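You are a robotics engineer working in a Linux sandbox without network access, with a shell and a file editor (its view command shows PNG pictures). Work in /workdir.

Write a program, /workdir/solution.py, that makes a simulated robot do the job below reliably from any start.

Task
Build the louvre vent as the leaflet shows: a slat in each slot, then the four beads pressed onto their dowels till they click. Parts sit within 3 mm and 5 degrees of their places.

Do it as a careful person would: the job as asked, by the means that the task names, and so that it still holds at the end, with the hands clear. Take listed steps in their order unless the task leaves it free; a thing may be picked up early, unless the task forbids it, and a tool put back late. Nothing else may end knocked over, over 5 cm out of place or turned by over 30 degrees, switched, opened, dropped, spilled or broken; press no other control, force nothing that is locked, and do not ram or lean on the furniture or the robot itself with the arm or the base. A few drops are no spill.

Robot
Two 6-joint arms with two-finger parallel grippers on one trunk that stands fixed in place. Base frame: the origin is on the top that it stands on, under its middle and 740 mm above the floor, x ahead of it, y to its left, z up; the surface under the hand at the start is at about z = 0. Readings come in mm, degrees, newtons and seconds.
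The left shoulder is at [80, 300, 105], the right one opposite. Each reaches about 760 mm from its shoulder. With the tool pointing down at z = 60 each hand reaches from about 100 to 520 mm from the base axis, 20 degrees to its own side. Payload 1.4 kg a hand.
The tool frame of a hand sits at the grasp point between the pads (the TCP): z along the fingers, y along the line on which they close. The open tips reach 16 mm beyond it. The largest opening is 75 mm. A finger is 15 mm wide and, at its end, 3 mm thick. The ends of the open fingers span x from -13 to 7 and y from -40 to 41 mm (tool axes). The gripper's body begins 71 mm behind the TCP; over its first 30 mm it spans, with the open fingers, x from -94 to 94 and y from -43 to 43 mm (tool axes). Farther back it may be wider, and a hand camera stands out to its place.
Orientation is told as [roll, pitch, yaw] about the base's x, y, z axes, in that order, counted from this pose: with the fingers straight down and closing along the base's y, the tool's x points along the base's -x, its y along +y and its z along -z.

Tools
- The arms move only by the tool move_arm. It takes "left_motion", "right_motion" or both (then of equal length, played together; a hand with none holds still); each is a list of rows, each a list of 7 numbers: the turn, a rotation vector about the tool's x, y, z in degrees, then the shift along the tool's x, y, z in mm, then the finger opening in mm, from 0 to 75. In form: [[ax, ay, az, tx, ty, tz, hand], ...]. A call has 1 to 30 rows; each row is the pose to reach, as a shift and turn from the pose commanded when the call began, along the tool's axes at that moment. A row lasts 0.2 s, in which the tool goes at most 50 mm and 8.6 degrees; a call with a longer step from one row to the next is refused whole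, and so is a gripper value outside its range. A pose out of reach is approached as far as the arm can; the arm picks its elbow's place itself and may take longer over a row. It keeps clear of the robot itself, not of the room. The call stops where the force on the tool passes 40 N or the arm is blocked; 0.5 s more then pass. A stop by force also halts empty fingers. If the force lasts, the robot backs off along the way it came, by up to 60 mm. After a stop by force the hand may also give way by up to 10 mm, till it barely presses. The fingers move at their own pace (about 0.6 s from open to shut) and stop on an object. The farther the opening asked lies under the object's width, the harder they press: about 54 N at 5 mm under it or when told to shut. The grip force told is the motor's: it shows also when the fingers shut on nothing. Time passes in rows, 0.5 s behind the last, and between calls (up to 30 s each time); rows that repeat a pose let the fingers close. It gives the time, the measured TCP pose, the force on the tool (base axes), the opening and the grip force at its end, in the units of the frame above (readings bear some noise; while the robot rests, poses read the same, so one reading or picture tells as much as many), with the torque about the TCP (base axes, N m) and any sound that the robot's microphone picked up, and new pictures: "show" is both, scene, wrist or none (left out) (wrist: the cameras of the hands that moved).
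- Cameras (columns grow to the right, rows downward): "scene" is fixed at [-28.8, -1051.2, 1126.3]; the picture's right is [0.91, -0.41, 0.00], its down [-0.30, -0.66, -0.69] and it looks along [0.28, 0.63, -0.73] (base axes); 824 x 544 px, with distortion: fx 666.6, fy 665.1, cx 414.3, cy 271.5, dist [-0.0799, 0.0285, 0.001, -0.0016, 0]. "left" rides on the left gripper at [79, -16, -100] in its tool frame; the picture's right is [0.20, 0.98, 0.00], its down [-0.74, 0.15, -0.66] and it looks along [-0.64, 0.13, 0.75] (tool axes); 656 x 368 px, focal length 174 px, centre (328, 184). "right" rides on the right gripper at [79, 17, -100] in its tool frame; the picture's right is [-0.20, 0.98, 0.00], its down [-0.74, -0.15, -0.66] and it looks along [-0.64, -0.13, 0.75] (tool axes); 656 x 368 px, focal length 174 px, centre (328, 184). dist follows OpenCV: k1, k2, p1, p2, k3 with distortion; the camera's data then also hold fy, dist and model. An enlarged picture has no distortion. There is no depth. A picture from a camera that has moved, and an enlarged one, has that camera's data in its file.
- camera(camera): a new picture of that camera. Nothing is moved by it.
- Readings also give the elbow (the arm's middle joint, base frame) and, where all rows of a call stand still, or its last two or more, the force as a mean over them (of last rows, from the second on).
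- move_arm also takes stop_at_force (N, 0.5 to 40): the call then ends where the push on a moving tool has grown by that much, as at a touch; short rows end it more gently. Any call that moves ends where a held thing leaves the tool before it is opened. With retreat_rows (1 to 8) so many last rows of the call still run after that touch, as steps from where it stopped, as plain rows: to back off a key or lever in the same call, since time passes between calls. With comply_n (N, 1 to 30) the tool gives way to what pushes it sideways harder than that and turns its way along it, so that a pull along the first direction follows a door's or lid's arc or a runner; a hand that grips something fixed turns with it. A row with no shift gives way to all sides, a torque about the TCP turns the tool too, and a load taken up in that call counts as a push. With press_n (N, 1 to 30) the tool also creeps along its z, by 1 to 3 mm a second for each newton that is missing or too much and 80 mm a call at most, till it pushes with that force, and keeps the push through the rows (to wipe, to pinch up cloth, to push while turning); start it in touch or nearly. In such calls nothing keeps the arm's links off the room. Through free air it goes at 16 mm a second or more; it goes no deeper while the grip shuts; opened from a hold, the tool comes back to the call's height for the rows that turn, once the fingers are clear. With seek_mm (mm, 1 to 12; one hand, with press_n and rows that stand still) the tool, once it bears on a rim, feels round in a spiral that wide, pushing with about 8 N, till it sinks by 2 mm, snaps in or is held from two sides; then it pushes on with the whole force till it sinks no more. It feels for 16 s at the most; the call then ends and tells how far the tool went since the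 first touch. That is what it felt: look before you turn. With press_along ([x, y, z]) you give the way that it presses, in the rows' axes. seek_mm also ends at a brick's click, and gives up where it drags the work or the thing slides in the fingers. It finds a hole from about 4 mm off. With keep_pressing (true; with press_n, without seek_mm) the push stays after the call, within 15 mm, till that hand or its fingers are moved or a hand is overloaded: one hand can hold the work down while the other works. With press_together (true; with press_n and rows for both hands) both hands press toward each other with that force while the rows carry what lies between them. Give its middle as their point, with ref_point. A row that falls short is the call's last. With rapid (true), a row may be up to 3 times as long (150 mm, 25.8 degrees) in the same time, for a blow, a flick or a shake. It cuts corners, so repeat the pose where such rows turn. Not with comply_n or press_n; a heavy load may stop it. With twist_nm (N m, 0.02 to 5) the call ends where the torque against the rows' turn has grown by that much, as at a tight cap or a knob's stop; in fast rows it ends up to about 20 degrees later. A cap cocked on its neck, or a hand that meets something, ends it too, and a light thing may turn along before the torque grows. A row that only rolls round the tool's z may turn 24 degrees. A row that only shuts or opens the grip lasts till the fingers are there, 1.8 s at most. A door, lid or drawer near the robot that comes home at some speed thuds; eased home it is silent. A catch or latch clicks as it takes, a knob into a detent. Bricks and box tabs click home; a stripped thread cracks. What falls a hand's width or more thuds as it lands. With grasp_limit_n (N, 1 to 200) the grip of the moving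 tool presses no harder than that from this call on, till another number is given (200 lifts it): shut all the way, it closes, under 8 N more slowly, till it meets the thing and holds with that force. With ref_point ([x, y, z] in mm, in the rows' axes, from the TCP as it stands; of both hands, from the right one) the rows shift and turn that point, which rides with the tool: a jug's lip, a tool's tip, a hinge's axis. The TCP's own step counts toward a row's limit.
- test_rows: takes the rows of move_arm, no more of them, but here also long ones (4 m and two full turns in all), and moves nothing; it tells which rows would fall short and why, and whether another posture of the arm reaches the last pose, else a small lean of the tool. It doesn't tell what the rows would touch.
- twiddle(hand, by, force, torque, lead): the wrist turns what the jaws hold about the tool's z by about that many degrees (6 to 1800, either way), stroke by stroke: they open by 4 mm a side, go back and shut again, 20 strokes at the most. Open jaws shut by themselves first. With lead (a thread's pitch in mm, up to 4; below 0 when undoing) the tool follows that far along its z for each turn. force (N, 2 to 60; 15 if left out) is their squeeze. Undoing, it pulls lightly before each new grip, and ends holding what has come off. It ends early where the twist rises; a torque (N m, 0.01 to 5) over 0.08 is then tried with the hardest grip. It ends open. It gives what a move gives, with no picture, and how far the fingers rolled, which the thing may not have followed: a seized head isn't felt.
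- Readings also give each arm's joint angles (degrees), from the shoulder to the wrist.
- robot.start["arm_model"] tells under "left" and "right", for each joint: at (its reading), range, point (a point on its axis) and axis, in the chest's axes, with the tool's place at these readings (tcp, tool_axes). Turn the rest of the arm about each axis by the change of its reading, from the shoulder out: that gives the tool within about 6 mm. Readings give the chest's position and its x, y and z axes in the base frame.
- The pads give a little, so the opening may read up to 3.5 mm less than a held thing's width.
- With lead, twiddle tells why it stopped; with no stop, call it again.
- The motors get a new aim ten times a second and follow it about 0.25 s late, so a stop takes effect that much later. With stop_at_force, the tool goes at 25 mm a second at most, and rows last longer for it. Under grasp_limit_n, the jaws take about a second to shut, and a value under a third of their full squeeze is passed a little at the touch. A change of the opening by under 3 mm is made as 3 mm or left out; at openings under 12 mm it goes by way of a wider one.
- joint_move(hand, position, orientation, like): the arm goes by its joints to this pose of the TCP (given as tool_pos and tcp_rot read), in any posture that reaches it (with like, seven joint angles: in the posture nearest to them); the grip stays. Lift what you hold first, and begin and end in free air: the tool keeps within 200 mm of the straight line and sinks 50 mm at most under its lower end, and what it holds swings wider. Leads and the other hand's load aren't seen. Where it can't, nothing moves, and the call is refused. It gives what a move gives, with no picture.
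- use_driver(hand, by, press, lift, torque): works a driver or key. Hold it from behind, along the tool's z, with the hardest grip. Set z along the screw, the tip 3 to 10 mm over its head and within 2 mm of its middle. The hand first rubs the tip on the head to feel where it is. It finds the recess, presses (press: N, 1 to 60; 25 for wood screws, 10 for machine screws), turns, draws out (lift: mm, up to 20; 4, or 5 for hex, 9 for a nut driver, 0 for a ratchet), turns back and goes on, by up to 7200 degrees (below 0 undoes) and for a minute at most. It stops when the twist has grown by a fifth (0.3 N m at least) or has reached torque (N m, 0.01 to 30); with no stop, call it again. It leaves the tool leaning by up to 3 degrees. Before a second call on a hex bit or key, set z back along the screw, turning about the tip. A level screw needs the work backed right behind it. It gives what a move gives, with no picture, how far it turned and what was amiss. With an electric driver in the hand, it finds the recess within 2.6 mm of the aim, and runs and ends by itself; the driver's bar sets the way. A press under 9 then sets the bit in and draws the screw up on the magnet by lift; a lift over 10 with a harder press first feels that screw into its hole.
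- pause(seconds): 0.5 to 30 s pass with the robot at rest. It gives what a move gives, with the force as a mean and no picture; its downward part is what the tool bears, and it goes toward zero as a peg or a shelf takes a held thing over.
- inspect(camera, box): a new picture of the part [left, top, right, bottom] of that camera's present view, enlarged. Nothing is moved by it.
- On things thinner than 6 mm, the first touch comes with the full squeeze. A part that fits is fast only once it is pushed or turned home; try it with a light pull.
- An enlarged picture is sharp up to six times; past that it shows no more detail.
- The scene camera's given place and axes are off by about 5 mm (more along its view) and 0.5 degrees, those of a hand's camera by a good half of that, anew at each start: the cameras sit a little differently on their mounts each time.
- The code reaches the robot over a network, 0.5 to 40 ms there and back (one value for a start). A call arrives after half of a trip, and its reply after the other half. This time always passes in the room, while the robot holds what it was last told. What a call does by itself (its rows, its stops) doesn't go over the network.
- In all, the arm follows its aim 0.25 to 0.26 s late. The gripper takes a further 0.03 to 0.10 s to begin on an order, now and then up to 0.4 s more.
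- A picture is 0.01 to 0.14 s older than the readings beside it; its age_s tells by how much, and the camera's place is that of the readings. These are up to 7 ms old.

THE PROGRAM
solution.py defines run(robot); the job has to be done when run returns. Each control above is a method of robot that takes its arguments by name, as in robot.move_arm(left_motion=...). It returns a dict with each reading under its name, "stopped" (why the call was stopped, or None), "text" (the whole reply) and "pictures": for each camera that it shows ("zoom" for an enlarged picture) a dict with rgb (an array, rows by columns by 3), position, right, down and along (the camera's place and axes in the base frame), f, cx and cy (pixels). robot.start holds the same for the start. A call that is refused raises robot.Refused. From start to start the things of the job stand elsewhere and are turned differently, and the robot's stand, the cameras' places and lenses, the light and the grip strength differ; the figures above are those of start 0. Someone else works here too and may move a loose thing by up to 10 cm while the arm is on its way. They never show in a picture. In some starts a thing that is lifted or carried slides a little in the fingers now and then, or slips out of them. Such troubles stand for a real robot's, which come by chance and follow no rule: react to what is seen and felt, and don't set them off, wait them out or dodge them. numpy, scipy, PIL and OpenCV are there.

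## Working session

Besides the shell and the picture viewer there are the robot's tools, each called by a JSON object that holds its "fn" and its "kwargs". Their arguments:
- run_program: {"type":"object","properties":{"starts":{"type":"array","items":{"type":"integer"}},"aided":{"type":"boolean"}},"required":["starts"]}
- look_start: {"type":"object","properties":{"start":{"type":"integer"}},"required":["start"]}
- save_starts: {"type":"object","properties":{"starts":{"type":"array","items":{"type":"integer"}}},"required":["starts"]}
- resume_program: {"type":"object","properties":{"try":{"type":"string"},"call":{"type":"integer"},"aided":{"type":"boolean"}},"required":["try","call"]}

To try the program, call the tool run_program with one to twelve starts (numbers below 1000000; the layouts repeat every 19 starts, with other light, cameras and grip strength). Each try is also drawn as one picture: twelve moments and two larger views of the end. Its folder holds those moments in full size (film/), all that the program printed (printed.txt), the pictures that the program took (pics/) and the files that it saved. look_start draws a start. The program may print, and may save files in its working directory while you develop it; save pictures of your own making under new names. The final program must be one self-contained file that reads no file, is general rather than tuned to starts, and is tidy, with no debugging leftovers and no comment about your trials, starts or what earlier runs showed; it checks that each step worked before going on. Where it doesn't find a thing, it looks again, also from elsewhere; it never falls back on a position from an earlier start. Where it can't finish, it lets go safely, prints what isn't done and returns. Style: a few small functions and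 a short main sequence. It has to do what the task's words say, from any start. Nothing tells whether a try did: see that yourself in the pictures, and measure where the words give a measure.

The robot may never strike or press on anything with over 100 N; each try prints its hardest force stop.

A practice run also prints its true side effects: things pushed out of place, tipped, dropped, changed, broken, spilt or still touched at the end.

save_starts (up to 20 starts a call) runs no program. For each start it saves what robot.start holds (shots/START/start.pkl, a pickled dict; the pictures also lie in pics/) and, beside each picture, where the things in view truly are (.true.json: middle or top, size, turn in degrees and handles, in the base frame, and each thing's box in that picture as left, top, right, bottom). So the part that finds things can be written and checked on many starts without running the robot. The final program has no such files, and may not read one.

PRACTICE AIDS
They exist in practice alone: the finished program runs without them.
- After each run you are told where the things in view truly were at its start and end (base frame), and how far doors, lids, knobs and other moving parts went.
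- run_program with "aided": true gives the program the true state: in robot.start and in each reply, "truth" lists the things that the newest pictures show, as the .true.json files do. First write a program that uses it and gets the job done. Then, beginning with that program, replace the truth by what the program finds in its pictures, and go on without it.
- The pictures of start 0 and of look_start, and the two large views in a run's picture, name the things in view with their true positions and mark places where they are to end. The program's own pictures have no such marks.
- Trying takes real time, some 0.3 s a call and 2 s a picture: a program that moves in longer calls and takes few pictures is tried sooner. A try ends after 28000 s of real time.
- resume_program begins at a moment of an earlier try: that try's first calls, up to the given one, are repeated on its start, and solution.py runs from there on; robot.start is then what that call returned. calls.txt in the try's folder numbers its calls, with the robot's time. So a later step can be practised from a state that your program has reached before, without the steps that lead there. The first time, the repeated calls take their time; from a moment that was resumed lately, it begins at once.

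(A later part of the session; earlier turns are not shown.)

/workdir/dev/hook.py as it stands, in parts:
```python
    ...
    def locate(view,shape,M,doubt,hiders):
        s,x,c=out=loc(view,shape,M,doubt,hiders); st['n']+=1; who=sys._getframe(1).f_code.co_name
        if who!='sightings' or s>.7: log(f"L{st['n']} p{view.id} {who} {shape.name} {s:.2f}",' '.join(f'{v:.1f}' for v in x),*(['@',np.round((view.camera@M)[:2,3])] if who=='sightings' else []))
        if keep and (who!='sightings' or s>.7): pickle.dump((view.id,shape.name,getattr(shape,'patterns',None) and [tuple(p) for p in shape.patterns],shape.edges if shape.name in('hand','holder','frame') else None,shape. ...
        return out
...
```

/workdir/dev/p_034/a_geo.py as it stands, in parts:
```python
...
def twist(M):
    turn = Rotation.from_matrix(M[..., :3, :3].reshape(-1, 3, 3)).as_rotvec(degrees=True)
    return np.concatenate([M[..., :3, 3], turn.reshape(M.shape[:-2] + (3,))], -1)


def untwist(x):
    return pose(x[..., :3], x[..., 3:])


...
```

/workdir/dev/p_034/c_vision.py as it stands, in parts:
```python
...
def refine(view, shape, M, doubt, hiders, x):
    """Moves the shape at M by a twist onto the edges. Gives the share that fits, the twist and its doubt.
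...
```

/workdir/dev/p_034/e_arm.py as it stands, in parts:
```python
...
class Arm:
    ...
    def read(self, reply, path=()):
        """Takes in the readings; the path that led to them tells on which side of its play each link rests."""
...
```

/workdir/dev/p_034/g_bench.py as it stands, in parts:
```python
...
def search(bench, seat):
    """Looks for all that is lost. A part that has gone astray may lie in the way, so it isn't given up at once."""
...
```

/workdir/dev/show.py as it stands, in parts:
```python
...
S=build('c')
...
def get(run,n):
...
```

View /workdir/runs/035_start98/z0.png

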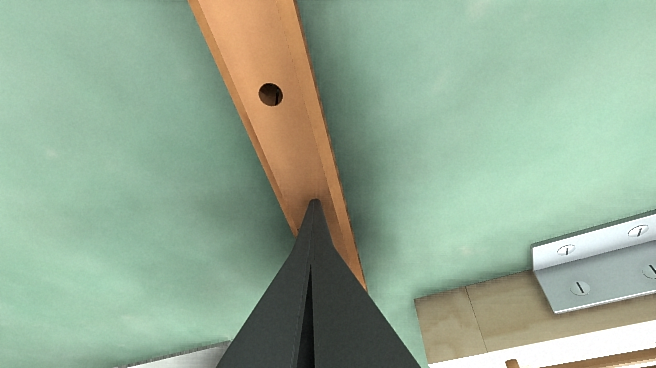

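```bash
cd /workdir/dev; cat hook.py | head -120; head -40 /workdir/runs/034_start98/log.txt | cut -c1-220
```

```text
from dbg import *
import traceback
def hook(S,robot,keep=True):
    """Logs everything to log.txt; keeps each fit in ov/."""
    os.makedirs('ov',exist_ok=True); st=dict(n=0,calls=0,t0=time.time(),pic=0,depth=0); loc=S.locate; V=S.View.__init__; f=open('log.txt','w')
    def log(*a): print(f"c{st['calls']}",' '*st['depth'],*a,file=f,flush=True)
    S.log=log
    def vinit(s,p):
        V(s,p); st['pic']+=1; s.id=st['pic']
        if keep: pickle.dump({k:(cv2.imencode('.png',v)[1] if k=='rgb' else v) for k,v in p.items()},open(f"ov/p{s.id}.pkl",'wb'))
    S.View.__init__=vinit
    def locate(view,shape,M,doubt,hiders):
        s,x,c=out=loc(view,shape,M,doubt,hiders); st['n']+=1; who=sys._getframe(1).f_code.co_name
        if who!='sightings' or s>.7: log(f"L{st['n']} p{view.id} {who} {shape.name} {s:.2f}",' '.join(f'{v:.1f}' for v in x),*(['@',np.round((view.camera@M)[:2,3])] if who=='sightings' else []))
        if keep and (who!='sightings' or s>.7): pickle.dump((view.id,shape.name,getattr(shape,'patterns',None) and [tuple(p) for p in shape.patterns],shape.edges if shape.name in('hand','holder','frame') else None,shape.solids,M,doubt,list(hiders),out),open(f"ov/{st['n']}.pkl",'wb'))
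        return out
    S.locate=locate
    def desc(a):
        if isinstance(a,S.Arm): return a.side
        if isinstance(a,S.Thing): return f'{a.shape.name}@{np.round(a.pose[:3,3]).astype(int).tolist()}'
        if isinstance(a,S.Seat): return f'seat {a.shape.name}@{np.round(a.pose[:3,3]).astype(int).tolist()}'
        if isinstance(a,np.ndarray) and a.shape==(4,4): return str(np.round(S.twist(a)).astype(int).tolist())
        if isinstance(a,np.ndarray) and a.size<8: return str(np.round(a,1).tolist()).replace(' ','')
        if isinstance(a,tuple): return ' '.join(map(desc,a))
        if isinstance(a,(float,np.floating)): return f'{a:.2f}'
        if isinstance(a,(bool,np.bool_,int,str)): return str(a)
        return ''
    def wrap(name,res):
        fn=getattr(S,name,None)
        if not fn: return
        def g(*a,**k):
            if not res: log('>',name,*filter(None,map(desc,a)),f't{time.time()-st["t0"]:.0f}'); st['depth']+=1
            try: r=fn(*a,**k)
            except S.Trouble as e:
                if not getattr(e,'told',0): log('!! TROUBLE',name,e); e.told=1
                raise
            finally:
                if not res: st['depth']-=1
            if res and sys._getframe(1).f_code.co_name!='<genexpr>': log('=',name,desc(r),*([desc(a[1])] if name=='search' else []))
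            return r
        setattr(S,name,g)
    for n in 'take hand_over offer calibrate press fill drag set_aside drive_home overview hunt slot_in peg_on wind_up'.split(): wrap(n,False)
    for n in 'plan_pick plan_meeting misfit plan_drag'.split(): wrap(n,True)
    class R:
        start=robot.start; Refused=robot.Refused
        def __getattr__(s,k):
            fn=getattr(robot,k)
            def g(**kw):
                r=fn(**kw); st['calls']+=1; st['last']=r
                if r.get('stopped'): log('STOP',r['stopped'][:110])
                for l in r['text'].split('\n'):
                    if any(w in l.lower() for w in('short','reach','hear')): log('TXT',l[:200])
                if k=='move_arm':
                    side='left' if 'left_motion' in kw else 'right'; F=np.array(r[side+'_wrist_force'])
                    if np.linalg.norm(F)>18: log('F',side,F)
                    if sys._getframe(2).f_code.co_name=='fingers' and kw[side+'_motion'][-1][6]==0: log('SHUT',side,r[side+'_opening'],r[side+'_grasp_force'],F)
                return r
            return g
    return R(),st
c3  L1 p3 find_fingers hand 0.81 0.9 -0.6 -4.2 0.0 -0.0 -0.0
c6  L2 p4 find_fingers hand 0.45 1.0 -2.4 1.0 -0.0 0.1 0.1
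c7  L3 p5 find_fingers hand 0.42 1.3 -2.4 0.3 0.0 0.1 0.1
c7  > overview t16
c8  L5 p6 sightings leaflet 0.93 -2.5 -16.6 2.7 0.3 -0.3 0.6 @ [590. 156.]
c8  L6 p6 sightings leaflet 0.91 152.4 124.1 2.6 0.3 -0.2 -4.3 @ [440.   9.]
c8  L7 p6 sightings leaflet 0.91 153.9 160.0 2.6 0.3 -0.2 -4.3 @ [440. -27.]
c8  L9 p6 sightings leaflet 0.91 185.5 -22.5 2.8 0.3 -0.2 -1.9 @ [401. 162.]
c8  L10 p6 sightings leaflet 0.92 -3.1 61.4 2.8 0.3 -0.3 0.6 @ [587.  78.]
c8  L11 p6 sightings frame 0.97 -2.5 -2.5 2.4 -0.0 -0.6 -0.4 @ [353. 135.]
c8  > calibrate left frame@[350, 132, 0] t27
c11   L18 p7 see frame 0.86 -17.9 19.8 -1.4 0.6 1.2 0.9
c11   L19 p7 see frame 0.61 17.9 -19.6 -1.4 -0.7 -1.2 0.9
c11   L20 p7 see frame 0.86 -17.9 19.8 -1.4 0.6 1.2 0.9
c13   L21 p8 see frame 0.93 0.6 -0.8 1.9 -0.5 -0.4 0.0
c15   L22 p9 see frame 0.90 1.1 0.8 0.7 -0.0 -0.1 -0.1
c15  > calibrate right frame@[350, 132, 0] t57
c20   L23 p10 see frame 0.96 -24.1 25.2 20.1 3.5 0.8 -1.0
c22   L24 p11 see frame 0.92 -0.4 0.2 1.3 0.3 -0.2 -0.1
c24   L25 p12 see frame 0.95 3.6 -2.0 0.1 -0.1 -0.3 -0.0
c24  > overview t92
c27  > overview [217.2,459.6] t118
c29   L40 p14 see frame 0.77 -4.9 2.7 -2.2 0.5 0.2 -0.1
c30  L41 p14 sightings holder 0.94 -0.4 0.2 0.7 -0.1 0.0 0.1 @ [194. 473.]
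c30  L48 p14 sightings holder 0.94 -1.5 -3.9 0.7 -0.1 0.0 0.1 @ [197. 476.]
c30  > overview 250 -600 t189
c33   L97 p16 see frame 0.72 -6.1 -2.5 -11.2 -0.8 1.1 0.1
c34  L98 p16 sightings holder 0.92 -6.4 -6.3 7.3 -0.4 0.0 0.2 @ [ 264. -216.]
c34  > overview [256.9,-240.6] t274
c36   L126 p18 see frame 0.97 -3.6 3.0 11.3 0.1 -0.2 0.1
c37  L127 p18 sightings holder 0.94 2.2 0.7 2.3 -0.2 -0.0 0.3 @ [ 238. -207.]
c37  L134 p18 sightings holder 0.94 -6.8 -1.9 2.3 -0.2 -0.1 0.3 @ [ 247. -204.]
c37  L141 p13 sightings long bead 0.93 0.0 1.4 1.5 -0.0 0.1 0.3 @ [533. -57.]
c37  L142 p13 sightings long bead 0.85 0.8 0.6 -0.1 -0.0 -0.0 0.7 @ [344. 141.]
c37  L143 p13 sightings long bead 0.78 -0.4 0.9 0.3 -0.0 -0.1 0.6 @ [356.  96.]
c37  L148 p13 sightings long bead 0.85 0.8 0.6 -0.1 -0.0 -0.0 0.7 @ [344. 141.]
c37  L149 p13 sightings long bead 0.78 -0.4 0.9 0.3 -0.0 -0.1 0.6 @ [356.  96.]
c37  L155 p14 sightings long bead 0.82 -2.3 2.0 -2.9 -0.0 0.2 0.6 @ [327. 142.]
c37  L156 p14 sightings long bead 0.75 -0.2 1.4 -0.4 -0.0 -0.0 0.5 @ [336. 106.]
c37  L162 p15 sightings long bead 0.84 0.7 0.6 -0.1 -0.0 -0.0 0.6 @ [344. 141.]
```

```bash
cd /workdir/dev; grep -n "PRINT" /workdir/runs/034_start98/log.txt | cut -c1-200; cat /workdir/runs/035_start98/printed.txt; cat /workdir/runs/035_start98/solution.py
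```

```text
166:c201   PRINT Trying again: the slat didn't go in
460:c634   PRINT Trying again: the short bead couldn't be gripped
709:c718   PRINT Trying again: the short bead couldn't be gripped
1094:c762   PRINT Trying again: the lost short bead isn't found
1177:c779   PRINT Trying again: the short bead couldn't be gripped
1348:c817   PRINT Trying again: the short bead couldn't be gripped
1734:c860   PRINT Trying again: no short bead is to be found
1817:c878   PRINT Trying again: the short bead couldn't be gripped
1899:c891   PRINT Trying again: the short bead can't be gripped where it is
2001:c915   PRINT Trying again: the short bead sat badly in the hand
2164:c945   PRINT Trying again: the short bead couldn't be gripped
2328:c974  PRINT Stopped, as the short bead can't be gripped where it is. Not done: short bead 2
{'right_tool_pos': [439.3, -149.0, 30.1], 'right_tcp_rot': [0.1, -12.5, 74.3], 'right_wrist_force': [1.4, 0.3, 2.4], 'right_mean force': [-0.3, 0.04, 1.02], 'right_ft_torque': [-0.05, 0.05, 0.0], 'right_opening': 0.0, 'right_grasp_force': 39.2, 'right_joint angles': [22.5, 31.2, 0.0, 85.2, 55.9, 80.1, -51.2], 'right_elbow': [205.0, -240.0, 331.0], "right joints allow a turn about the tool's z of": [180.0, -60.0]}
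time_s: 1241.9
left_tool_pos: [77.7, 511.9, 154.9]
left_tcp_rot: [0.7, -5.8, 85.4]
left_wrist_force: [0.0, 0.9, 0.7]
left_mean force: [0.38, 0.54, -0.51]
left_ft_torque: [0.06, 0.01, 0.08]
left_opening: 17.9
left_grasp_force: 0.0
left_joint angles: [-84.8, -8.3, 0.0, 104.7, 77.7, 90.8, 0.6]
left_elbow: [58.0, 282.0, 366.0]
right_tool_pos: [439.2, -149.0, 30.0]
right_tcp_rot: [0.2, -12.5, 74.3]
right_wrist_force: [0.4, 0.4, 1.0]
right_mean force: [0.84, 0.21, 1.43]
right_ft_torque: [-0.03, 0.03, -0.02]
right_opening: 0.0
right_grasp_force: 39.8
right_joint angles: [22.5, 31.2, 0.0, 85.2, 55.9, 80.1, -51.2]
right_elbow: [205.0, -240.0, 331.0]
chest position: [0.2, -0.0, 104.9]
chest axes: [[1.0, 0.0, 0.0], [0.0, 1.0, 0.0], [0.0, 0.0, 1.0]]
import cv2
def run(robot):
    s=robot.start
    print({k:v for k,v in s.items() if k.startswith('right')})
    for n,(cam,box) in enumerate([('right',[164,60,492,244]),('scene',[0,0,824,544])]):
        p=robot.inspect(camera=cam,box=box)['pictures']['zoom']; cv2.imwrite(f'z{n}.png',p['rgb'][...,::-1])
    r=robot.pause(seconds=1); print(r['text'])
```

```bash
cd /workdir/dev; cat fitv.py; python3 fitv.py 034_start98:1 034_start98:2; for r in /workdir/runs/0[23][0-9]_start*; do [ -f $r/log.txt ] && echo $(basename $r) $(grep find_fingers $r/log.txt | awk '{print $6"("$7","$8","$9")"}'); done
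```

```text
from show import *
ims=[]
for a in sys.argv[1:]:
    run,n=a.split(':')
    v,sh,M,doubt,hid,(s,x,c)=get(run,n); M=M@S.untwist(x); print(n,s,x,np.sqrt(np.diag(c)))
    e,px,nn,w=S.visible(v,sh,M,hid); off,there=S.nearest_edges(v,px,nn,e['cue'],1.5); f=there*(abs(off)<.8)
    c=(px.min(0)+px.max(0))/2; h=(px.max(0)-px.min(0)).max()/2+20; K=280/h
    for im in (draw(S,v,[],k=K),cv2.resize(np.dstack([(v.tone[...,2]*1.8+80).clip(0,255).astype('u1')]*3),None,fx=K,fy=K,interpolation=cv2.INTER_CUBIC))[:int(os.environ.get('N',1))]:
        for u,ok,t in zip(px,f,there): cv2.circle(im,(int(u[0]*K*16-8),int(u[1]*K*16-8)),14,(0,255,0) if ok else (255,0,0) if t else (0,0,255),-1,cv2.LINE_AA,4)
        ims.append(cv2.getRectSubPix(im,(560,560),tuple(c*K)))
mont(ims,3,'a.png')
1 0.8084192726330063 [ 0.91 -0.55 -4.21  0.02 -0.03 -0.01] [0.31 0.13 0.8  0.15 0.22 0.31]
2 0.4452173497219104 [ 1.05 -2.42  0.98 -0.01  0.11  0.07] [0.7  0.41 1.62 0.26 0.29 0.33]
026_start56 0.83(-0.4,-4.0,-0.5) 0.84(0.8,-0.4,-0.7)
026_start57 0.84(0.8,-1.8,-4.4) 0.89(-0.5,-5.2,1.2)
026_start58 0.86(-0.7,-2.9,-1.1) 0.86(0.3,6.5,-2.5)
026_start59 0.86(-1.4,-2.5,-2.1) 0.83(-3.1,3.6,1.4)
026_start60 0.82(1.4,-3.1,-3.2) 0.76(0.2,1.9,0.1)
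026_start62 0.86(-1.1,-1.2,4.8) 0.83(0.2,2.5,-3.1)
026_start63 0.86(-1.8,-1.8,0.8) 0.90(-2.7,1.1,-0.9)
026_start64 0.88(-2.0,-3.3,-0.0) 0.90(-0.8,-0.2,-0.4)
026_start65 0.88(1.3,-0.8,1.5) 0.86(-0.1,4.7,-1.2)
026_start66 0.86(0.5,-0.1,0.3) 0.80(3.7,1.0,-5.6)
026_start67 0.80(3.7,0.8,-2.6) 0.87(0.8,2.5,-1.3)
026_start70 0.88(-0.2,0.5,0.1) 0.86(2.2,-0.8,-2.3)
030_start61 0.86(-3.6,-1.9,1.0) 0.79(4.4,4.7,-4.8)
030_start68 0.86(-0.6,-1.3,-3.4) 0.87(-0.6,-1.0,2.6)
030_start69 0.87(-2.1,-0.7,3.9) 0.86(-2.8,2.8,0.5)
030_start71 0.86(-3.1,-2.0,-1.5) 0.83(0.5,3.2,-1.5)
030_start72 0.86(-2.7,0.5,-0.7) 0.86(-0.3,-5.1,0.5)
030_start73 0.88(0.3,-4.0,-0.1) 0.84(1.9,3.8,1.0)
030_start74 0.90(1.0,-0.6,-1.9) 0.86(-1.3,3.0,0.6)
030_start75 0.86(0.6,-2.9,1.2) 0.84(-2.4,0.1,-3.2)
030_start76 0.89(-1.6,0.7,1.8) 0.86(2.4,-0.6,-4.0)
030_start77 0.88(-1.2,-1.2,-0.8) 0.88(-0.3,3.8,-3.0)
030_start79 0.85(2.8,-2.7,-4.3) 0.69(2.5,-0.2,-2.9)
030_start84 0.83(-6.4,-0.2,2.3) 0.85(-1.5,1.0,-5.2)
033_start73 0.88(0.3,-4.0,-0.1) 0.84(1.9,3.8,1.0)
033_start75 0.84(0.6,-2.8,1.2) 0.84(-2.4,0.1,-3.2)
033_start77 0.86(-1.2,-1.2,-0.8) 0.88(-0.3,3.8,-3.0)
033_start78 0.89(-2.8,2.4,1.9) 0.86(-2.2,3.2,0.4)
033_start80 0.88(0.6,-0.5,0.0) 0.86(2.2,3.9,-2.1)
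033_start81 0.86(-0.9,-2.1,-0.8) 0.85(-0.8,5.9,-6.6)
033_start82 0.84(-1.3,-2.2,-2.4) 0.90(-1.3,0.4,1.5)
033_start83 0.83(0.3,-3.2,-3.4) 0.86(0.3,0.7,-4.4)
033_start85 0.84(-1.0,-0.9,-1.7) 0.86(-0.7,3.6,-0.6)
033_start86 0.88(0.0,-1.6,-5.3) 0.81(3.2,-1.2,-4.1)
033_start87 0.88(0.8,-3.1,-0.4) 0.83(-3.4,0.6,-2.5)
033_start88 0.89(-2.6,-1.9,0.6) 0.86(0.1,2.0,-1.7)
034_start103 0.85(-0.6,-4.3,-3.6) 0.88(-0.1,2.4,-1.4)
034_start82 0.84(-1.3,-2.2,-2.4) 0.90(-1.3,0.4,1.5)
034_start89 0.86(-4.3,0.5,2.8) 0.87(-5.4,0.5,-0.8)
034_start90 0.86(-3.5,-4.5,0.3) 0.88(-1.1,2.0,0.9)
034_start91 0.86(-0.2,-0.3,2.6) 0.84(-2.4,-1.0,1.3)
034_start92 0.84(-0.8,-2.1,-1.2) 0.83(0.9,2.7,-4.0)
034_start93 0.87(-2.6,-5.0,-0.7) 0.83(-0.2,1.1,-1.8)
034_start94 0.86(1.2,-1.3,-2.7) 0.86(1.8,1.1,-2.3)
034_start95 0.86(0.3,0.3,-0.5) 0.90(-0.4,-2.5,0.1)
034_start96 0.88(-4.8,-3.7,2.9) 0.86(-1.3,4.2,-0.4)
034_start97 0.88(1.7,-3.8,-1.9) 0.75(0.9,0.8,-6.0)
034_start98 0.81(0.9,-0.6,-4.2) 0.45(1.0,-2.4,1.0) 0.42(1.3,-2.4,0.3)
```

View /workdir/v/a.png

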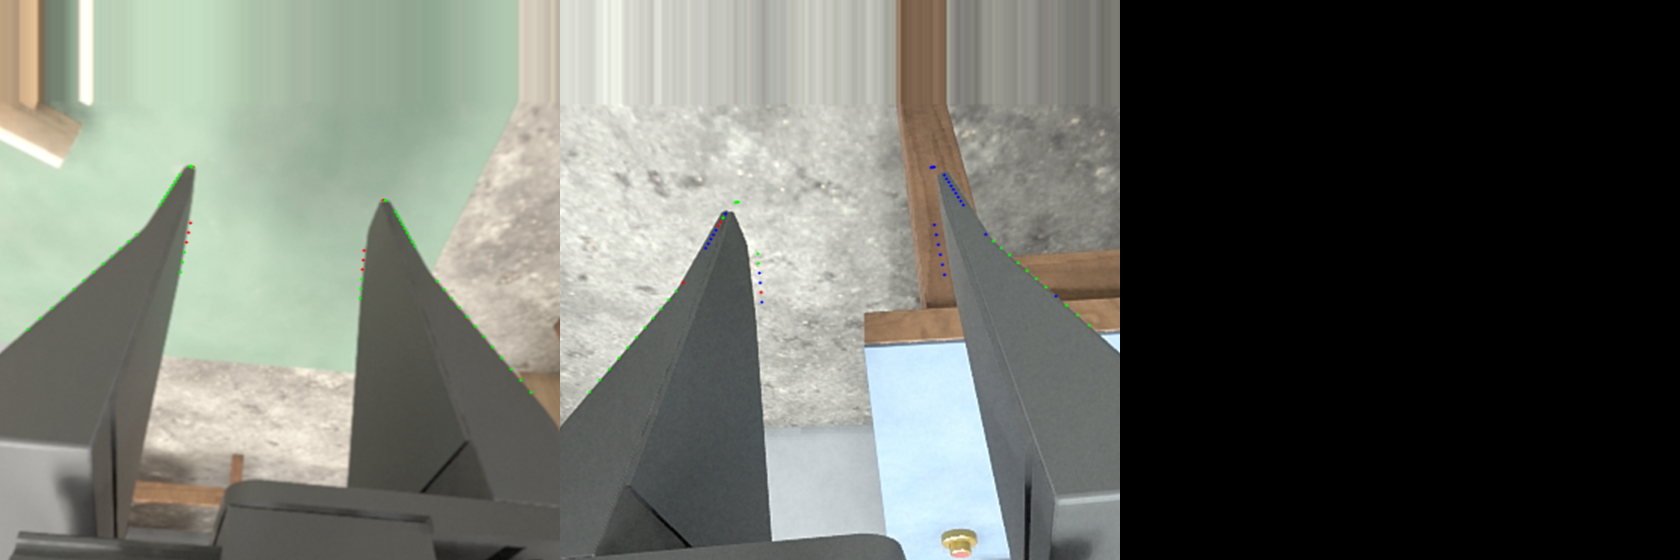

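```bash
cd /workdir/dev; cat show.py; cat > t37.py <<'EOF'
from show import *
import glob,os
runs=[r for r in sorted(glob.glob('/workdir/runs/0[23][0-9]_start*')) if os.path.exists(r+'/log.txt')]
if len(sys.argv)>1: runs=[r for r in runs if any(a in r for a in sys.argv[1:])]
for r in runs:
    run=os.path.basename(r)
    for n in (1,2):
        v,sh,M,doubt,hid,(s,x,c)=get(run,n)
        t=time.time()
        root=np.linalg.cholesky(doubt).T
        fits=[S.refine(v,sh,M,doubt,hid,x0) for x0 in S.RANDOM.normal(size=(60,6))@root*1.3]
        fits.sort(key=lambda f:-f[0])
        b=fits[0]; good=sum(np.linalg.norm(f[1]-b[1])<1 for f in fits)
        l=[S.locate(v,sh,M,doubt*2,hid) for _ in range(3)]
        print(run,n,f'{s:.2f}',x[:3],'| multi',f'{b[0]:.2f}',b[1][:3],good,'| wide',[f'{a[0]:.2f}' for a in l],f'{time.time()-t:.1f}s')
EOF
python3 t37.py start98 start97 start79 start60 start84
```

```text
from dbg import *
S=build('c')
def view(run,i):
    p=load(glob.glob(f'/workdir/runs/{run}/ov/p{i}.pkl')[0]); return S.View({**p,'rgb':cv2.imdecode(p['rgb'],1)})
def get(run,n):
    i,nm,pat,edges,solids,M,doubt,hid,out=load(glob.glob(f'/workdir/runs/{run}/ov/{n}.pkl')[0])
    if edges is None: sh=getattr(S,nm.upper().replace(' ','_'))
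    else:
        if 'member' not in edges.dtype.names:
            e=np.zeros(len(edges),S.EDGE)
            for k in edges.dtype.names: e[k]=edges[k] if k!='cue' else np.where(edges[k][:,1:2]==.45,S.ORANGE,np.insert(edges[k],2,0,1))
            if nm=='holder': e['member']=np.where(e['cue'][:,3]==0,np.round((e['at'][:,1]+126)/21),0)
            edges=e
        sh=S.Shape(nm); sh.edges,sh.solids=edges,solids
    return view(run,i),sh,M,doubt,hid,out
if __name__=='__main__':
    ims=[]; k=float(os.environ.get('K',1)); crop=eval(os.environ.get('C','None'))
    for n in sys.argv[2:]:
        if n[0]=='p': im=draw(S,view(sys.argv[1],n[1:]),[],k=k); s=0
        else:
            its=[get(sys.argv[1],m) for m in n.split('+')]; v,sh,M,doubt,hid,(s,x,c)=its[0]
            im=draw(S,v,[],k=k)
            for (v,sh,M,doubt,hid,(s,x,c)),col in zip(its,[(255,0,255),(0,255,255),(255,255,0)]):
                for u in S.visible(v,sh,M@S.untwist(x*(not os.environ.get('P'))),hid)[1]: cv2.circle(im,(int(u[0]*k*16-8),int(u[1]*k*16-8)),8 if k==1 else 12,col,-1,cv2.LINE_AA,4)
        if crop: im=np.ascontiguousarray(im[int(crop[1]*k):int(crop[3]*k),int(crop[0]*k):int(crop[2]*k)])
        cv2.putText(im,f'{n} {s:.2f}',(4,im.shape[0]-6),0,.5,(255,255,0),1,cv2.LINE_AA); ims.append(im)
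    mont(ims,max(1,min(len(ims),1700//ims[0].shape[1])),'a.png')
026_start60 1 0.82 [ 1.42 -3.1  -3.19] | multi 0.82 [ 1.42 -3.1  -3.19] 8 | wide ['0.85', '0.85', '0.85'] 0.5s
026_start60 2 0.76 [0.2  1.92 0.15] | multi 0.76 [0.19 1.92 0.18] 10 | wide ['0.76', '0.76', '0.76'] 0.5s
030_start79 1 0.85 [ 2.76 -2.67 -4.32] | multi 0.85 [ 2.76 -2.67 -4.32] 5 | wide ['0.85', '0.85', '0.85'] 0.5s
030_start79 2 0.69 [ 2.46 -0.25 -2.93] | multi 0.69 [ 2.46 -0.25 -2.93] 6 | wide ['0.67', '0.67', '0.67'] 0.5s
030_start84 1 0.83 [-6.4  -0.2   2.27] | multi 0.83 [-6.4  -0.2   2.27] 3 | wide ['0.89', '0.89', '0.89'] 0.5s
030_start84 2 0.85 [-1.5   0.96 -5.16] | multi 0.85 [-1.49  0.96 -5.17] 7 | wide ['0.86', '0.86', '0.86'] 0.5s
034_start97 1 0.88 [ 1.71 -3.79 -1.88] | multi 0.88 [ 1.71 -3.79 -1.88] 6 | wide ['0.88', '0.88', '0.88'] 0.5s
034_start97 2 0.75 [ 0.88  0.78 -6.04] | multi 0.75 [ 0.88  0.78 -6.04] 5 | wide ['0.79', '0.79', '0.79'] 0.5s
034_start98 1 0.81 [ 0.91 -0.55 -4.21] | multi 0.81 [ 0.91 -0.55 -4.2 ] 21 | wide ['0.83', '0.83', '0.83'] 0.5s
034_start98 2 0.45 [ 1.05 -2.42  0.98] | multi 0.51 [ 2.62 -1.47 -1.13] 1 | wide ['0.71', '0.71', '0.71'] 0.5s
```

```bash
cd /workdir/dev; cat > t38.py <<'EOF'
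from show import *
import glob,os
runs=[r for r in sorted(glob.glob('/workdir/runs/0[23][0-9]_start*')) if os.path.exists(r+'/log.txt')]
if len(sys.argv)>1: runs=[r for r in runs if any(a in r for a in sys.argv[1:])]
for r in runs:
    run=os.path.basename(r)
    for n in (1,2):
        v,sh,M,doubt,hid,(s,x,c)=get(run,n)
        out=[]
        for k in (1,2,4):
            a=S.locate(v,sh,M,doubt*k,hid); a2=S.locate(v,sh,M@S.untwist(a[1]),doubt,hid); x2=S.twist(S.untwist(a[1])@S.untwist(a2[1]))
            out.append(f'k{k} {a[0]:.2f} {np.round(a[1][:3],1)} -> {a2[0]:.2f} {np.round(x2,1)}')
        print(run,n,*out,sep=' | ')
EOF
python3 t38.py start98 start97 start79 start60 start84 start89 start66
```

```text
026_start60 | 1 | k1 0.82 [ 1.4 -3.1 -3.2] -> 0.88 [ 1.6 -3.1 -3.6  0.2 -0.   0. ] | k2 0.85 [ 1.5 -3.1 -3.4] -> 0.88 [ 1.6 -3.1 -3.6  0.2 -0.   0. ] | k4 0.88 [ 1.5 -3.1 -3.5] -> 0.88 [ 1.6 -3.1 -3.7  0.2 -0.1  0. ]
026_start60 | 2 | k1 0.76 [0.2 1.9 0.1] -> 0.76 [ 0.2  1.9  0.2 -0.1  0.  -0. ] | k2 0.76 [0.2 1.9 0.2] -> 0.76 [ 0.2  1.9  0.2 -0.1  0.1 -0. ] | k4 0.76 [0.2 1.9 0.2] -> 0.76 [ 0.2  1.9  0.2 -0.1  0.1 -0. ]
026_start66 | 1 | k1 0.86 [ 0.5 -0.1  0.3] -> 0.86 [ 0.5 -0.1  0.3  0.1  0.  -0. ] | k2 0.86 [ 0.5 -0.1  0.3] -> 0.86 [ 0.5 -0.1  0.3  0.1  0.  -0. ] | k4 0.86 [ 0.5 -0.1  0.3] -> 0.86 [ 0.5 -0.1  0.3  0.1  0.  -0. ]
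026_start66 | 2 | k1 0.80 [ 3.7  1.  -5.6] -> 0.83 [ 3.9  1.1 -6.2 -0.3  0.   0.1] | k2 0.81 [ 3.9  1.  -6. ] -> 0.83 [ 3.9  1.1 -6.2 -0.3  0.   0.1] | k4 0.81 [ 3.9  1.1 -6.1] -> 0.85 [ 4.   1.1 -6.3 -0.3  0.   0.2]
030_start79 | 1 | k1 0.85 [ 2.8 -2.7 -4.3] -> 0.86 [ 2.9 -2.8 -4.8  0.4  0.1 -0.1] | k2 0.85 [ 2.9 -2.7 -4.6] -> 0.86 [ 2.9 -2.8 -4.8  0.4  0.1 -0.1] | k4 0.85 [ 2.9 -2.7 -4.7] -> 0.86 [ 2.9 -2.8 -4.8  0.4  0.1 -0.1]
030_start79 | 2 | k1 0.69 [ 2.5 -0.2 -2.9] -> 0.69 [ 2.6 -0.2 -3.4  0.   0.2  0. ] | k2 0.67 [ 2.6 -0.2 -3.2] -> 0.69 [ 2.7 -0.2 -3.4  0.   0.2  0. ] | k4 0.69 [ 2.6 -0.2 -3.3] -> 0.69 [ 2.7 -0.2 -3.5  0.   0.2  0.1]
030_start84 | 1 | k1 0.83 [-6.4 -0.2  2.3] -> 0.89 [-6.9 -0.1  3.7  0.1 -0.   0. ] | k2 0.89 [-6.9 -0.1  3.6] -> 0.90 [-7.  -0.1  4.   0.1  0.1  0.1] | k4 0.90 [-7.  -0.1  3.9] -> 0.90 [-7.1 -0.1  4.1  0.1  0.2  0. ]
030_start84 | 2 | k1 0.85 [-1.5  1.  -5.2] -> 0.85 [-1.3  1.  -5.6 -0.  -0.1  0. ] | k2 0.86 [-1.4  1.  -5.4] -> 0.85 [-1.3  1.  -5.6 -0.  -0.1  0. ] | k4 0.86 [-1.4  1.  -5.5] -> 0.85 [-1.3  1.  -5.6 -0.  -0.2  0.1]
034_start89 | 1 | k1 0.86 [-4.3  0.5  2.8] -> 0.86 [-4.5  0.5  3.3 -0.  -0.2  0. ] | k2 0.86 [-4.4  0.5  3.1] -> 0.86 [-4.6  0.5  3.3 -0.  -0.2  0.1] | k4 0.86 [-4.5  0.5  3.2] -> 0.86 [-4.6  0.5  3.3  0.  -0.3  0.1]
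034_start89 | 2 | k1 0.87 [-5.4  0.5 -0.8] -> 0.87 [-5.5  0.5 -0.6 -0.2 -0.  -0. ] | k2 0.87 [-5.5  0.5 -0.6] -> 0.88 [-5.5  0.5 -0.5 -0.2 -0.  -0.1] | k4 0.88 [-5.5  0.5 -0.5] -> 0.88 [-5.5  0.5 -0.5 -0.2  0.  -0.1]
034_start97 | 1 | k1 0.88 [ 1.7 -3.8 -1.9] -> 0.88 [ 1.8 -3.8 -2.1  0.2  0.1 -0. ] | k2 0.88 [ 1.8 -3.8 -2. ] -> 0.88 [ 1.8 -3.8 -2.1  0.2  0.1 -0. ] | k4 0.88 [ 1.8 -3.8 -2.1] -> 0.88 [ 1.8 -3.8 -2.1  0.2  0.1 -0. ]
034_start97 | 2 | k1 0.75 [ 0.9  0.8 -6. ] -> 0.79 [ 1.1  0.8 -6.6  0.1  0.1 -0.1] | k2 0.79 [ 1.   0.8 -6.4] -> 0.79 [ 1.1  0.8 -6.7  0.1  0.1 -0.1] | k4 0.81 [ 1.1  0.8 -6.6] -> 0.79 [ 1.1  0.8 -6.7  0.1  0.1 -0. ]
034_start98 | 1 | k1 0.81 [ 0.9 -0.6 -4.2] -> 0.86 [ 1.2 -0.6 -4.9  0.  -0.1  0. ] | k2 0.83 [ 1.1 -0.6 -4.7] -> 0.86 [ 1.2 -0.6 -5.  -0.  -0.2  0. ] | k4 0.86 [ 1.2 -0.6 -4.9] -> 0.86 [ 1.2 -0.6 -5.1  0.  -0.2  0. ]
034_start98 | 2 | k1 0.46 [ 1.1 -2.4  0.8] -> 0.46 [ 1.1 -2.4  1.  -0.   0.2  0.1] | k2 0.72 [ 5.4 -1.3 -9. ] -> 0.74 [ 5.6 -1.2 -9.7  0.   0.3  0.1] | k4 0.74 [ 5.6 -1.2 -9.5] -> 0.74 [ 5.7 -1.2 -9.8 -0.   0.2  0.1]
```

```bash
cd /workdir/runs; cat 0[23]*/log.txt | grep TXT | sed 's/^c[0-9]* *//' | cut -c1-80 | sed 's/[0-9.]\+/N/g' | sort | uniq -c | sort -rn | head -20; for r in 03[34]_start*; do echo -n "$r:$(grep -c 'snap' $r/log.txt) "; done; echo; for r in 03[034]_start*; do for c in $(grep -i 'TXT.*hear' $r/log.txt | awk '{print substr($1,2)}'); do grep -E "^ *$c[ :.]" $r/calls.txt | cut -c1-60 | awk '{print $2,$3,$4}' | sed 's/[0-9.]\+/N/g'; done; done | sort | uniq -c; head -3 034_start89/calls.txt; cat /workdir/dev/t35.py
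```

```text
    183 TXT heard: snap
      1 TXT right hand out of reach, approached as far as the arm can: row N (row N: joi
      1 TXT left hand out of reach, approached as far as the arm can: row N (row N: the 
      1 TXT heard: pop
033_start73:4 033_start75:4 033_start77:4 033_start78:4 033_start80:4 033_start81:4 033_start82:4 033_start83:4 033_start85:4 033_start86:4 033_start87:4 033_start88:4 034_start103:4 034_start82:4 034_start89:4 034_start90:4 034_start91:4 034_start92:4 034_start93:4 034_start94:4 034_start95:4 034_start96:4 034_start97:4 034_start98:3 
    136 N s move_arm
1 1.0 s move_arm
2 6.8 s move_arm
3 6.8 s inspect
"""Logged fits with the plain and the shading-reduced redness."""
import os; os.environ['OMP_NUM_THREADS']='1'
from show import *
import re,collections,copy
cv2.setNumThreads(1)
R=collections.defaultdict(list); rng=np.random.default_rng(0)
for run in sys.argv[2:]:
    L=open(f'/workdir/runs/{run}/log.txt').read()
    items=collections.defaultdict(list)
    for m in re.finditer(r'L(\d+) p(\d+) (see|see_load) ([a-z ]+) (\d\.\d+)',L):
        if float(m[5])>.6: items[m[3],m[4]].append(m[1])
    for key,ns in items.items():
        for n in rng.permutation(ns)[:8]:
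            v,sh,M,doubt,hid,(s0,x0,_)=get(run,n)
            a=S.refine(v,sh,M,doubt,hid,x0)
            v.tone[...,1]*=np.sqrt(200/(v.tone[...,0]+20))
            b=S.refine(v,sh,M,doubt,hid,x0)
            R[key].append((a[0],b[0],*(b[1]-a[1])))
pickle.dump(dict(R),open(sys.argv[1],'wb'))
```

```bash
cd /workdir/runs; grep -n -A60 "fill seat long bead" 034_start89/log.txt | grep -E "see|PRINT|TXT|TROUB|>" | cut -c1-150 | head -70
```

```text
363:c551  > fill seat long bead@[366, -88, 46] t1827
364-c551   > take seat long bead@[366, -88, 46] t1827
366-c554    L344 p131 see long bead 0.93 -1.6 0.8 0.2 0.0 -0.0 0.2
368-c556    L345 p132 see long bead 0.95 0.3 -0.3 0.2 -0.0 -0.1 -0.0
369-c566    L346 p133 see_load long bead 0.93 1.3 -0.2 -0.1 0.0 0.0 0.3
370-c566   > offer right seat long bead@[366, -88, 46] t1858
371-c568    L347 p134 see_load long bead 0.89 -0.0 0.1 -0.1 0.1 0.2 0.0
372-c568    L348 p134 see frame 0.87 0.7 -1.9 0.3 -0.1 0.0 0.0
374-c568    > peg_on right seat long bead@[366, -88, 46] t1864
375-c571     L349 p135 see_load long bead 0.92 0.0 -0.0 0.0 -0.1 -0.1 0.0
376-c571     L350 p135 see frame 0.84 0.1 0.2 -0.2 -0.0 0.0 -0.1
378-c574     L351 p136 see_load long bead 0.91 0.0 -0.0 0.1 0.0 -0.1 -0.1
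379-c574     L352 p136 see frame 0.87 0.8 -0.5 0.4 0.1 -0.0 -0.1
381-c577     L353 p137 see_load long bead 0.92 -0.1 -0.1 0.0 -0.1 -0.1 0.0
382-c577     L354 p137 see frame 0.81 -0.3 -0.1 -0.1 -0.0 0.1 -0.0
384-c580     L355 p138 see_load long bead 0.91 0.0 -0.0 0.0 -0.0 -0.1 -0.0
385-c580     L356 p138 see frame 0.84 -0.2 0.1 0.0 0.0 0.0 0.0
387-c583     L357 p139 see_load long bead 0.91 0.1 0.0 -0.0 0.0 -0.1 -0.1
388-c583     L358 p139 see frame 0.85 0.5 -0.2 0.1 0.0 -0.1 -0.0
390-c586     L359 p140 see_load long bead 0.92 -0.1 -0.0 0.1 0.0 -0.0 0.1
391-c586     L360 p140 see frame 0.83 -0.0 0.1 -0.0 0.0 0.0 -0.0
393-c597     L361 p141 see_load long bead 0.89 -0.0 -0.0 0.0 0.0 -0.4 -0.1
394-c597     L362 p141 see frame 0.86 0.3 -0.0 -0.3 0.0 0.0 -0.1
396-c599   > drive_home long bead@[366, -88, 51] seat long bead@[366, -88, 46] 0 t1926
397-c601    L363 p142 see frame 0.87 0.7 0.3 -0.3 0.1 -0.1 0.1
398-c601    L364 p142 see long bead 0.90 0.2 -0.7 -1.1 0.4 0.1 0.1
400-c601    > press [366, -88, 53, 0, 0, 90] 1 25 t1933
401-c604     L365 p143 see frame 0.87 2.2 -1.9 0.7 -0.1 -0.1 -0.1
403-c607     TXT heard: snap
404-c611    L366 p144 see frame 0.85 1.0 -0.2 0.2 0.0 -0.2 0.1
405-c611    L367 p144 see long bead 0.87 0.1 -0.5 -2.8 0.0 0.1 0.0
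407:c611  > fill seat long bead@[213, -88, 46] t1960
408-c611   > take seat long bead@[213, -88, 46] t1960
410-c613    L368 p145 see long bead 0.94 -1.7 0.6 1.3 0.1 -0.1 0.2
412-c615    L369 p146 see long bead 0.95 0.4 0.1 0.0 0.0 -0.0 -0.0
413-c623    L370 p147 see_load long bead 0.91 -0.4 -0.1 0.0 -0.1 0.1 0.3
414-c623   > offer right seat long bead@[213, -88, 46] t1989
415-c625    L371 p148 see_load long bead 0.76 0.2 0.1 0.0 0.0 -0.1 -0.0
416-c625    L372 p148 see_load long bead 0.76 0.3 0.1 0.3 0.1 -0.3 0.0
417-c625    L373 p148 see frame 0.79 1.1 -1.6 -0.4 -0.1 -0.1 -0.2
419-c625    > peg_on right seat long bead@[213, -88, 46] t1998
420-c628     L374 p149 see_load long bead 0.81 0.0 -0.1 0.0 -0.0 -0.1 0.1
421-c628     L375 p149 see frame 0.77 0.3 -0.0 0.1 0.0 -0.0 -0.0
423-c631     L376 p150 see_load long bead 0.82 0.2 -0.1 0.1 -0.0 -0.1 -0.0
424-c631     L377 p150 see frame 0.77 -0.7 0.2 -0.1 0.0 0.1 0.1
426-c634     L378 p151 see_load long bead 0.73 -0.4 -0.1 -0.0 -0.1 -0.1 -0.1
427-c634     L379 p151 see_load long bead 0.81 0.1 -0.0 1.0 -0.0 -1.1 -0.0
428-c634     L380 p151 see frame 0.75 -0.2 0.3 0.0 0.0 0.0 0.0
430-c645     L381 p152 see_load long bead 0.73 -0.4 0.0 -0.1 -0.1 -0.2 -0.0
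431-c645     L382 p152 see_load long bead 0.81 0.2 0.1 1.2 0.1 -1.6 0.1
432-c645     L383 p152 see frame 0.77 0.4 -0.7 -0.3 -0.0 0.0 -0.1
434-c647   > drive_home long bead@[213, -88, 50] seat long bead@[213, -88, 46] 1 t2036
435-c649    L384 p153 see frame 0.70 -0.5 -0.4 0.3 -0.0 0.0 -0.0
436-c649    L385 p153 see long bead 0.53 -0.1 -0.7 -1.5 -0.0 -0.2 0.0
438-c649    > press [213, -88, 53, 0, 0, 90] 1 25 t2044
439-c651     L386 p154 see frame 0.67 -0.5 0.9 -0.1 0.0 -0.0 0.2
441-c654     TXT heard: snap
442-c657    L387 p155 see frame 0.69 0.4 -0.5 0.4 -0.0 -0.1 -0.2
443-c657    L388 p155 see long bead 0.36 -0.1 -0.6 -1.7 -0.2 -0.1 -0.0
444-c657    !! TROUBLE drive_home the long bead is not in its seat
445-c657   PRINT Trying again: the long bead is not in its seat
446-c657   > hunt long bead@[213, -88, 48] [213, -88, 48, 0, 0, 90] [213, -88, 46, 0, 0, 90] t2059
447-c659    L389 p156 see frame 0.62 0.4 -0.4 0.5 -0.0 -0.1 -0.0
448-c661    L390 p157 see frame 0.74 1.2 -1.3 0.5 -0.1 -0.2 -0.1
449-c664    L391 p158 see frame 0.77 0.8 0.3 0.7 0.1 -0.2 -0.0
```

```bash
cd /workdir/dev; nproc; cat > t39.py <<'EOF'
"""Logged bead fits with other third tones."""
import os; os.environ['OMP_NUM_THREADS']='1'
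from show import *
import re,collections,multiprocessing as mp
cv2.setNumThreads(1)
def tones(v):
    r,g,b=v.rgb.transpose(2,0,1); ev=np.sqrt(200/(v.tone[...,0]+20))
    return [(r-g)*ev,(r-.75*g-.25*b)*ev*.9,(r-.5*g-.5*b)*ev*.8,(r-b)*ev*.65, (r-g+(r-b)*np.clip((r-225)/30,0,1)*.4)*ev]
def one(run):
    R=[]; L=open(f'/workdir/runs/{run}/log.txt').read(); ctx=''
    for line in L.split('\n'):
        m=re.search(r'> (take|offer|drive_home|hand_over|hunt)',line)
        if m: ctx=m[1]
        m=re.search(r'L(\d+) p(\d+) (see|see_load) (long bead|short bead) (\d\.\d+)',line)
        if m and float(m[5])>.3 and ctx!='hunt' and (ctx!='offer' or int(m[1])%2):
            v,sh,M,doubt,hid,(s0,x0,_)=get(run,m[1]); out=[]
            for t in tones(v):
                v.tone[...,2]=t; a=S.refine(v,sh,M,doubt,hid,x0); out.append([a[0],*a[1]])
            R.append((run,m[1],ctx,m[3],m[4],np.array(out)))
    return R
runs=[os.path.basename(r) for r in sorted(glob.glob('/workdir/runs/03[34]_start*'))]
with mp.Pool(4) as p: R=sum(p.map(one,runs),[])
pickle.dump(R,open('/tmp/t39.pkl','wb'))
G=collections.defaultdict(list)
for r in R: G[r[2:5]].append(r[5])
for k,a in sorted(G.items()):
    a=np.array(a); print(k,len(a),'mean',a[:,:,0].mean(0),'q05',np.quantile(a[:,:,0],.05,axis=0),'min',a[:,:,0].min(0),'dz',(a[:,:,3]-a[:,:1,3]).mean(0))
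for r in R:
    if r[0].endswith('89') and r[2]=='drive_home': print(r[:5],r[5][:,0])
EOF
time python3 t39.py
```

```text
2
('drive_home', 'see', 'long bead') 103 mean [0.81 0.82 0.82 0.83 0.78] q05 [0.48 0.56 0.58 0.64 0.61] min [0.34 0.35 0.38 0.45 0.51] dz [ 0.   -0.04 -0.07 -0.12 -0.11]
('drive_home', 'see', 'short bead') 107 mean [0.81 0.81 0.81 0.81 0.79] q05 [0.7  0.7  0.69 0.69 0.68] min [0.67 0.67 0.65 0.63 0.62] dz [ 0.   -0.09 -0.17 -0.28 -0.1 ]
('hand_over', 'see', 'long bead') 2 mean [0.61 0.64 0.65 0.65 0.63] q05 [0.54 0.6  0.61 0.63 0.59] min [0.53 0.59 0.61 0.62 0.59] dz [ 0.   -0.03 -0.07 -0.09 -0.04]
('hand_over', 'see', 'short bead') 4 mean [0.63 0.63 0.63 0.64 0.62] q05 [0.59 0.59 0.59 0.6  0.6 ] min [0.59 0.58 0.58 0.59 0.6 ] dz [ 0.    0.08  0.06  0.03 -0.07]
('hand_over', 'see_load', 'long bead') 17 mean [0.62 0.62 0.62 0.62 0.62] q05 [0.37 0.38 0.37 0.37 0.37] min [0.34 0.33 0.34 0.33 0.33] dz [ 0.    0.05  0.11  0.18 -0.05]
('hand_over', 'see_load', 'short bead') 24 mean [0.65 0.65 0.65 0.64 0.63] q05 [0.42 0.43 0.43 0.41 0.44] min [0.4  0.41 0.41 0.38 0.42] dz [ 0.    0.    0.01  0.03 -0.04]
('offer', 'see_load', 'long bead') 215 mean [0.75 0.75 0.75 0.75 0.74] q05 [0.52 0.52 0.53 0.53 0.52] min [0.25 0.22 0.22 0.21 0.28] dz [ 0.   -0.01  0.01  0.02 -0.01]
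('offer', 'see_load', 'short bead') 162 mean [0.76 0.77 0.77 0.77 0.75] q05 [0.49 0.49 0.48 0.48 0.51] min [0.32 0.33 0.33 0.33 0.31] dz [ 0.   -0.01 -0.03 -0.06  0.  ]
('take', 'see', 'long bead') 104 mean [0.92 0.92 0.92 0.92 0.91] q05 [0.86 0.87 0.87 0.87 0.85] min [0.84 0.85 0.85 0.85 0.75] dz [ 0.   -0.06 -0.12 -0.23 -0.08]
('take', 'see', 'short bead') 109 mean [0.92 0.92 0.92 0.92 0.91] q05 [0.87 0.87 0.87 0.88 0.84] min [0.79 0.79 0.79 0.79 0.79] dz [ 0.   -0.05 -0.1  -0.19 -0.2 ]
('take', 'see_load', 'long bead') 75 mean [0.78 0.78 0.78 0.78 0.78] q05 [0.46 0.46 0.46 0.47 0.47] min [0.35 0.35 0.35 0.34 0.35] dz [ 0.   -0.   -0.02 -0.04 -0.02]
('take', 'see_load', 'short bead') 53 mean [0.86 0.86 0.86 0.86 0.86] q05 [0.45 0.45 0.45 0.46 0.49] min [0.45 0.45 0.44 0.45 0.45] dz [ 0.   -0.02 -0.04 -0.07 -0.06]
('034_start89', '364', 'drive_home', 'see', 'long bead') [0.9  0.89 0.89 0.89 0.79]
('034_start89', '367', 'drive_home', 'see', 'long bead') [0.87 0.88 0.88 0.89 0.85]
('034_start89', '385', 'drive_home', 'see', 'long bead') [0.48 0.55 0.58 0.64 0.64]
('034_start89', '388', 'drive_home', 'see', 'long bead') [0.35 0.44 0.46 0.45 0.53]
('034_start89', '487', 'drive_home', 'see', 'long bead') [0.43 0.54 0.58 0.64 0.63]
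('034_start89', '564', 'drive_home', 'see', 'long bead') [0.34 0.35 0.38 0.57 0.51]
('034_start89', '641', 'drive_home', 'see', 'long bead') [0.44 0.55 0.57 0.63 0.63]
('034_start89', '718', 'drive_home', 'see', 'long bead') [0.35 0.39 0.5  0.62 0.61]
('034_start89', '795', 'drive_home', 'see', 'long bead') [0.54 0.58 0.6  0.62 0.68]
('034_start89', '808', 'drive_home', 'see', 'short bead') [0.8  0.81 0.82 0.85 0.71]
('034_start89', '811', 'drive_home', 'see', 'short bead') [0.76 0.76 0.76 0.77 0.78]
('034_start89', '829', 'drive_home', 'see', 'short bead') [0.78 0.81 0.8  0.79 0.78]
('034_start89', '832', 'drive_home', 'see', 'short bead') [0.82 0.8  0.79 0.78 0.72]
real	0m33.212s
user	0m59.295s
sys	0m0.581s
```

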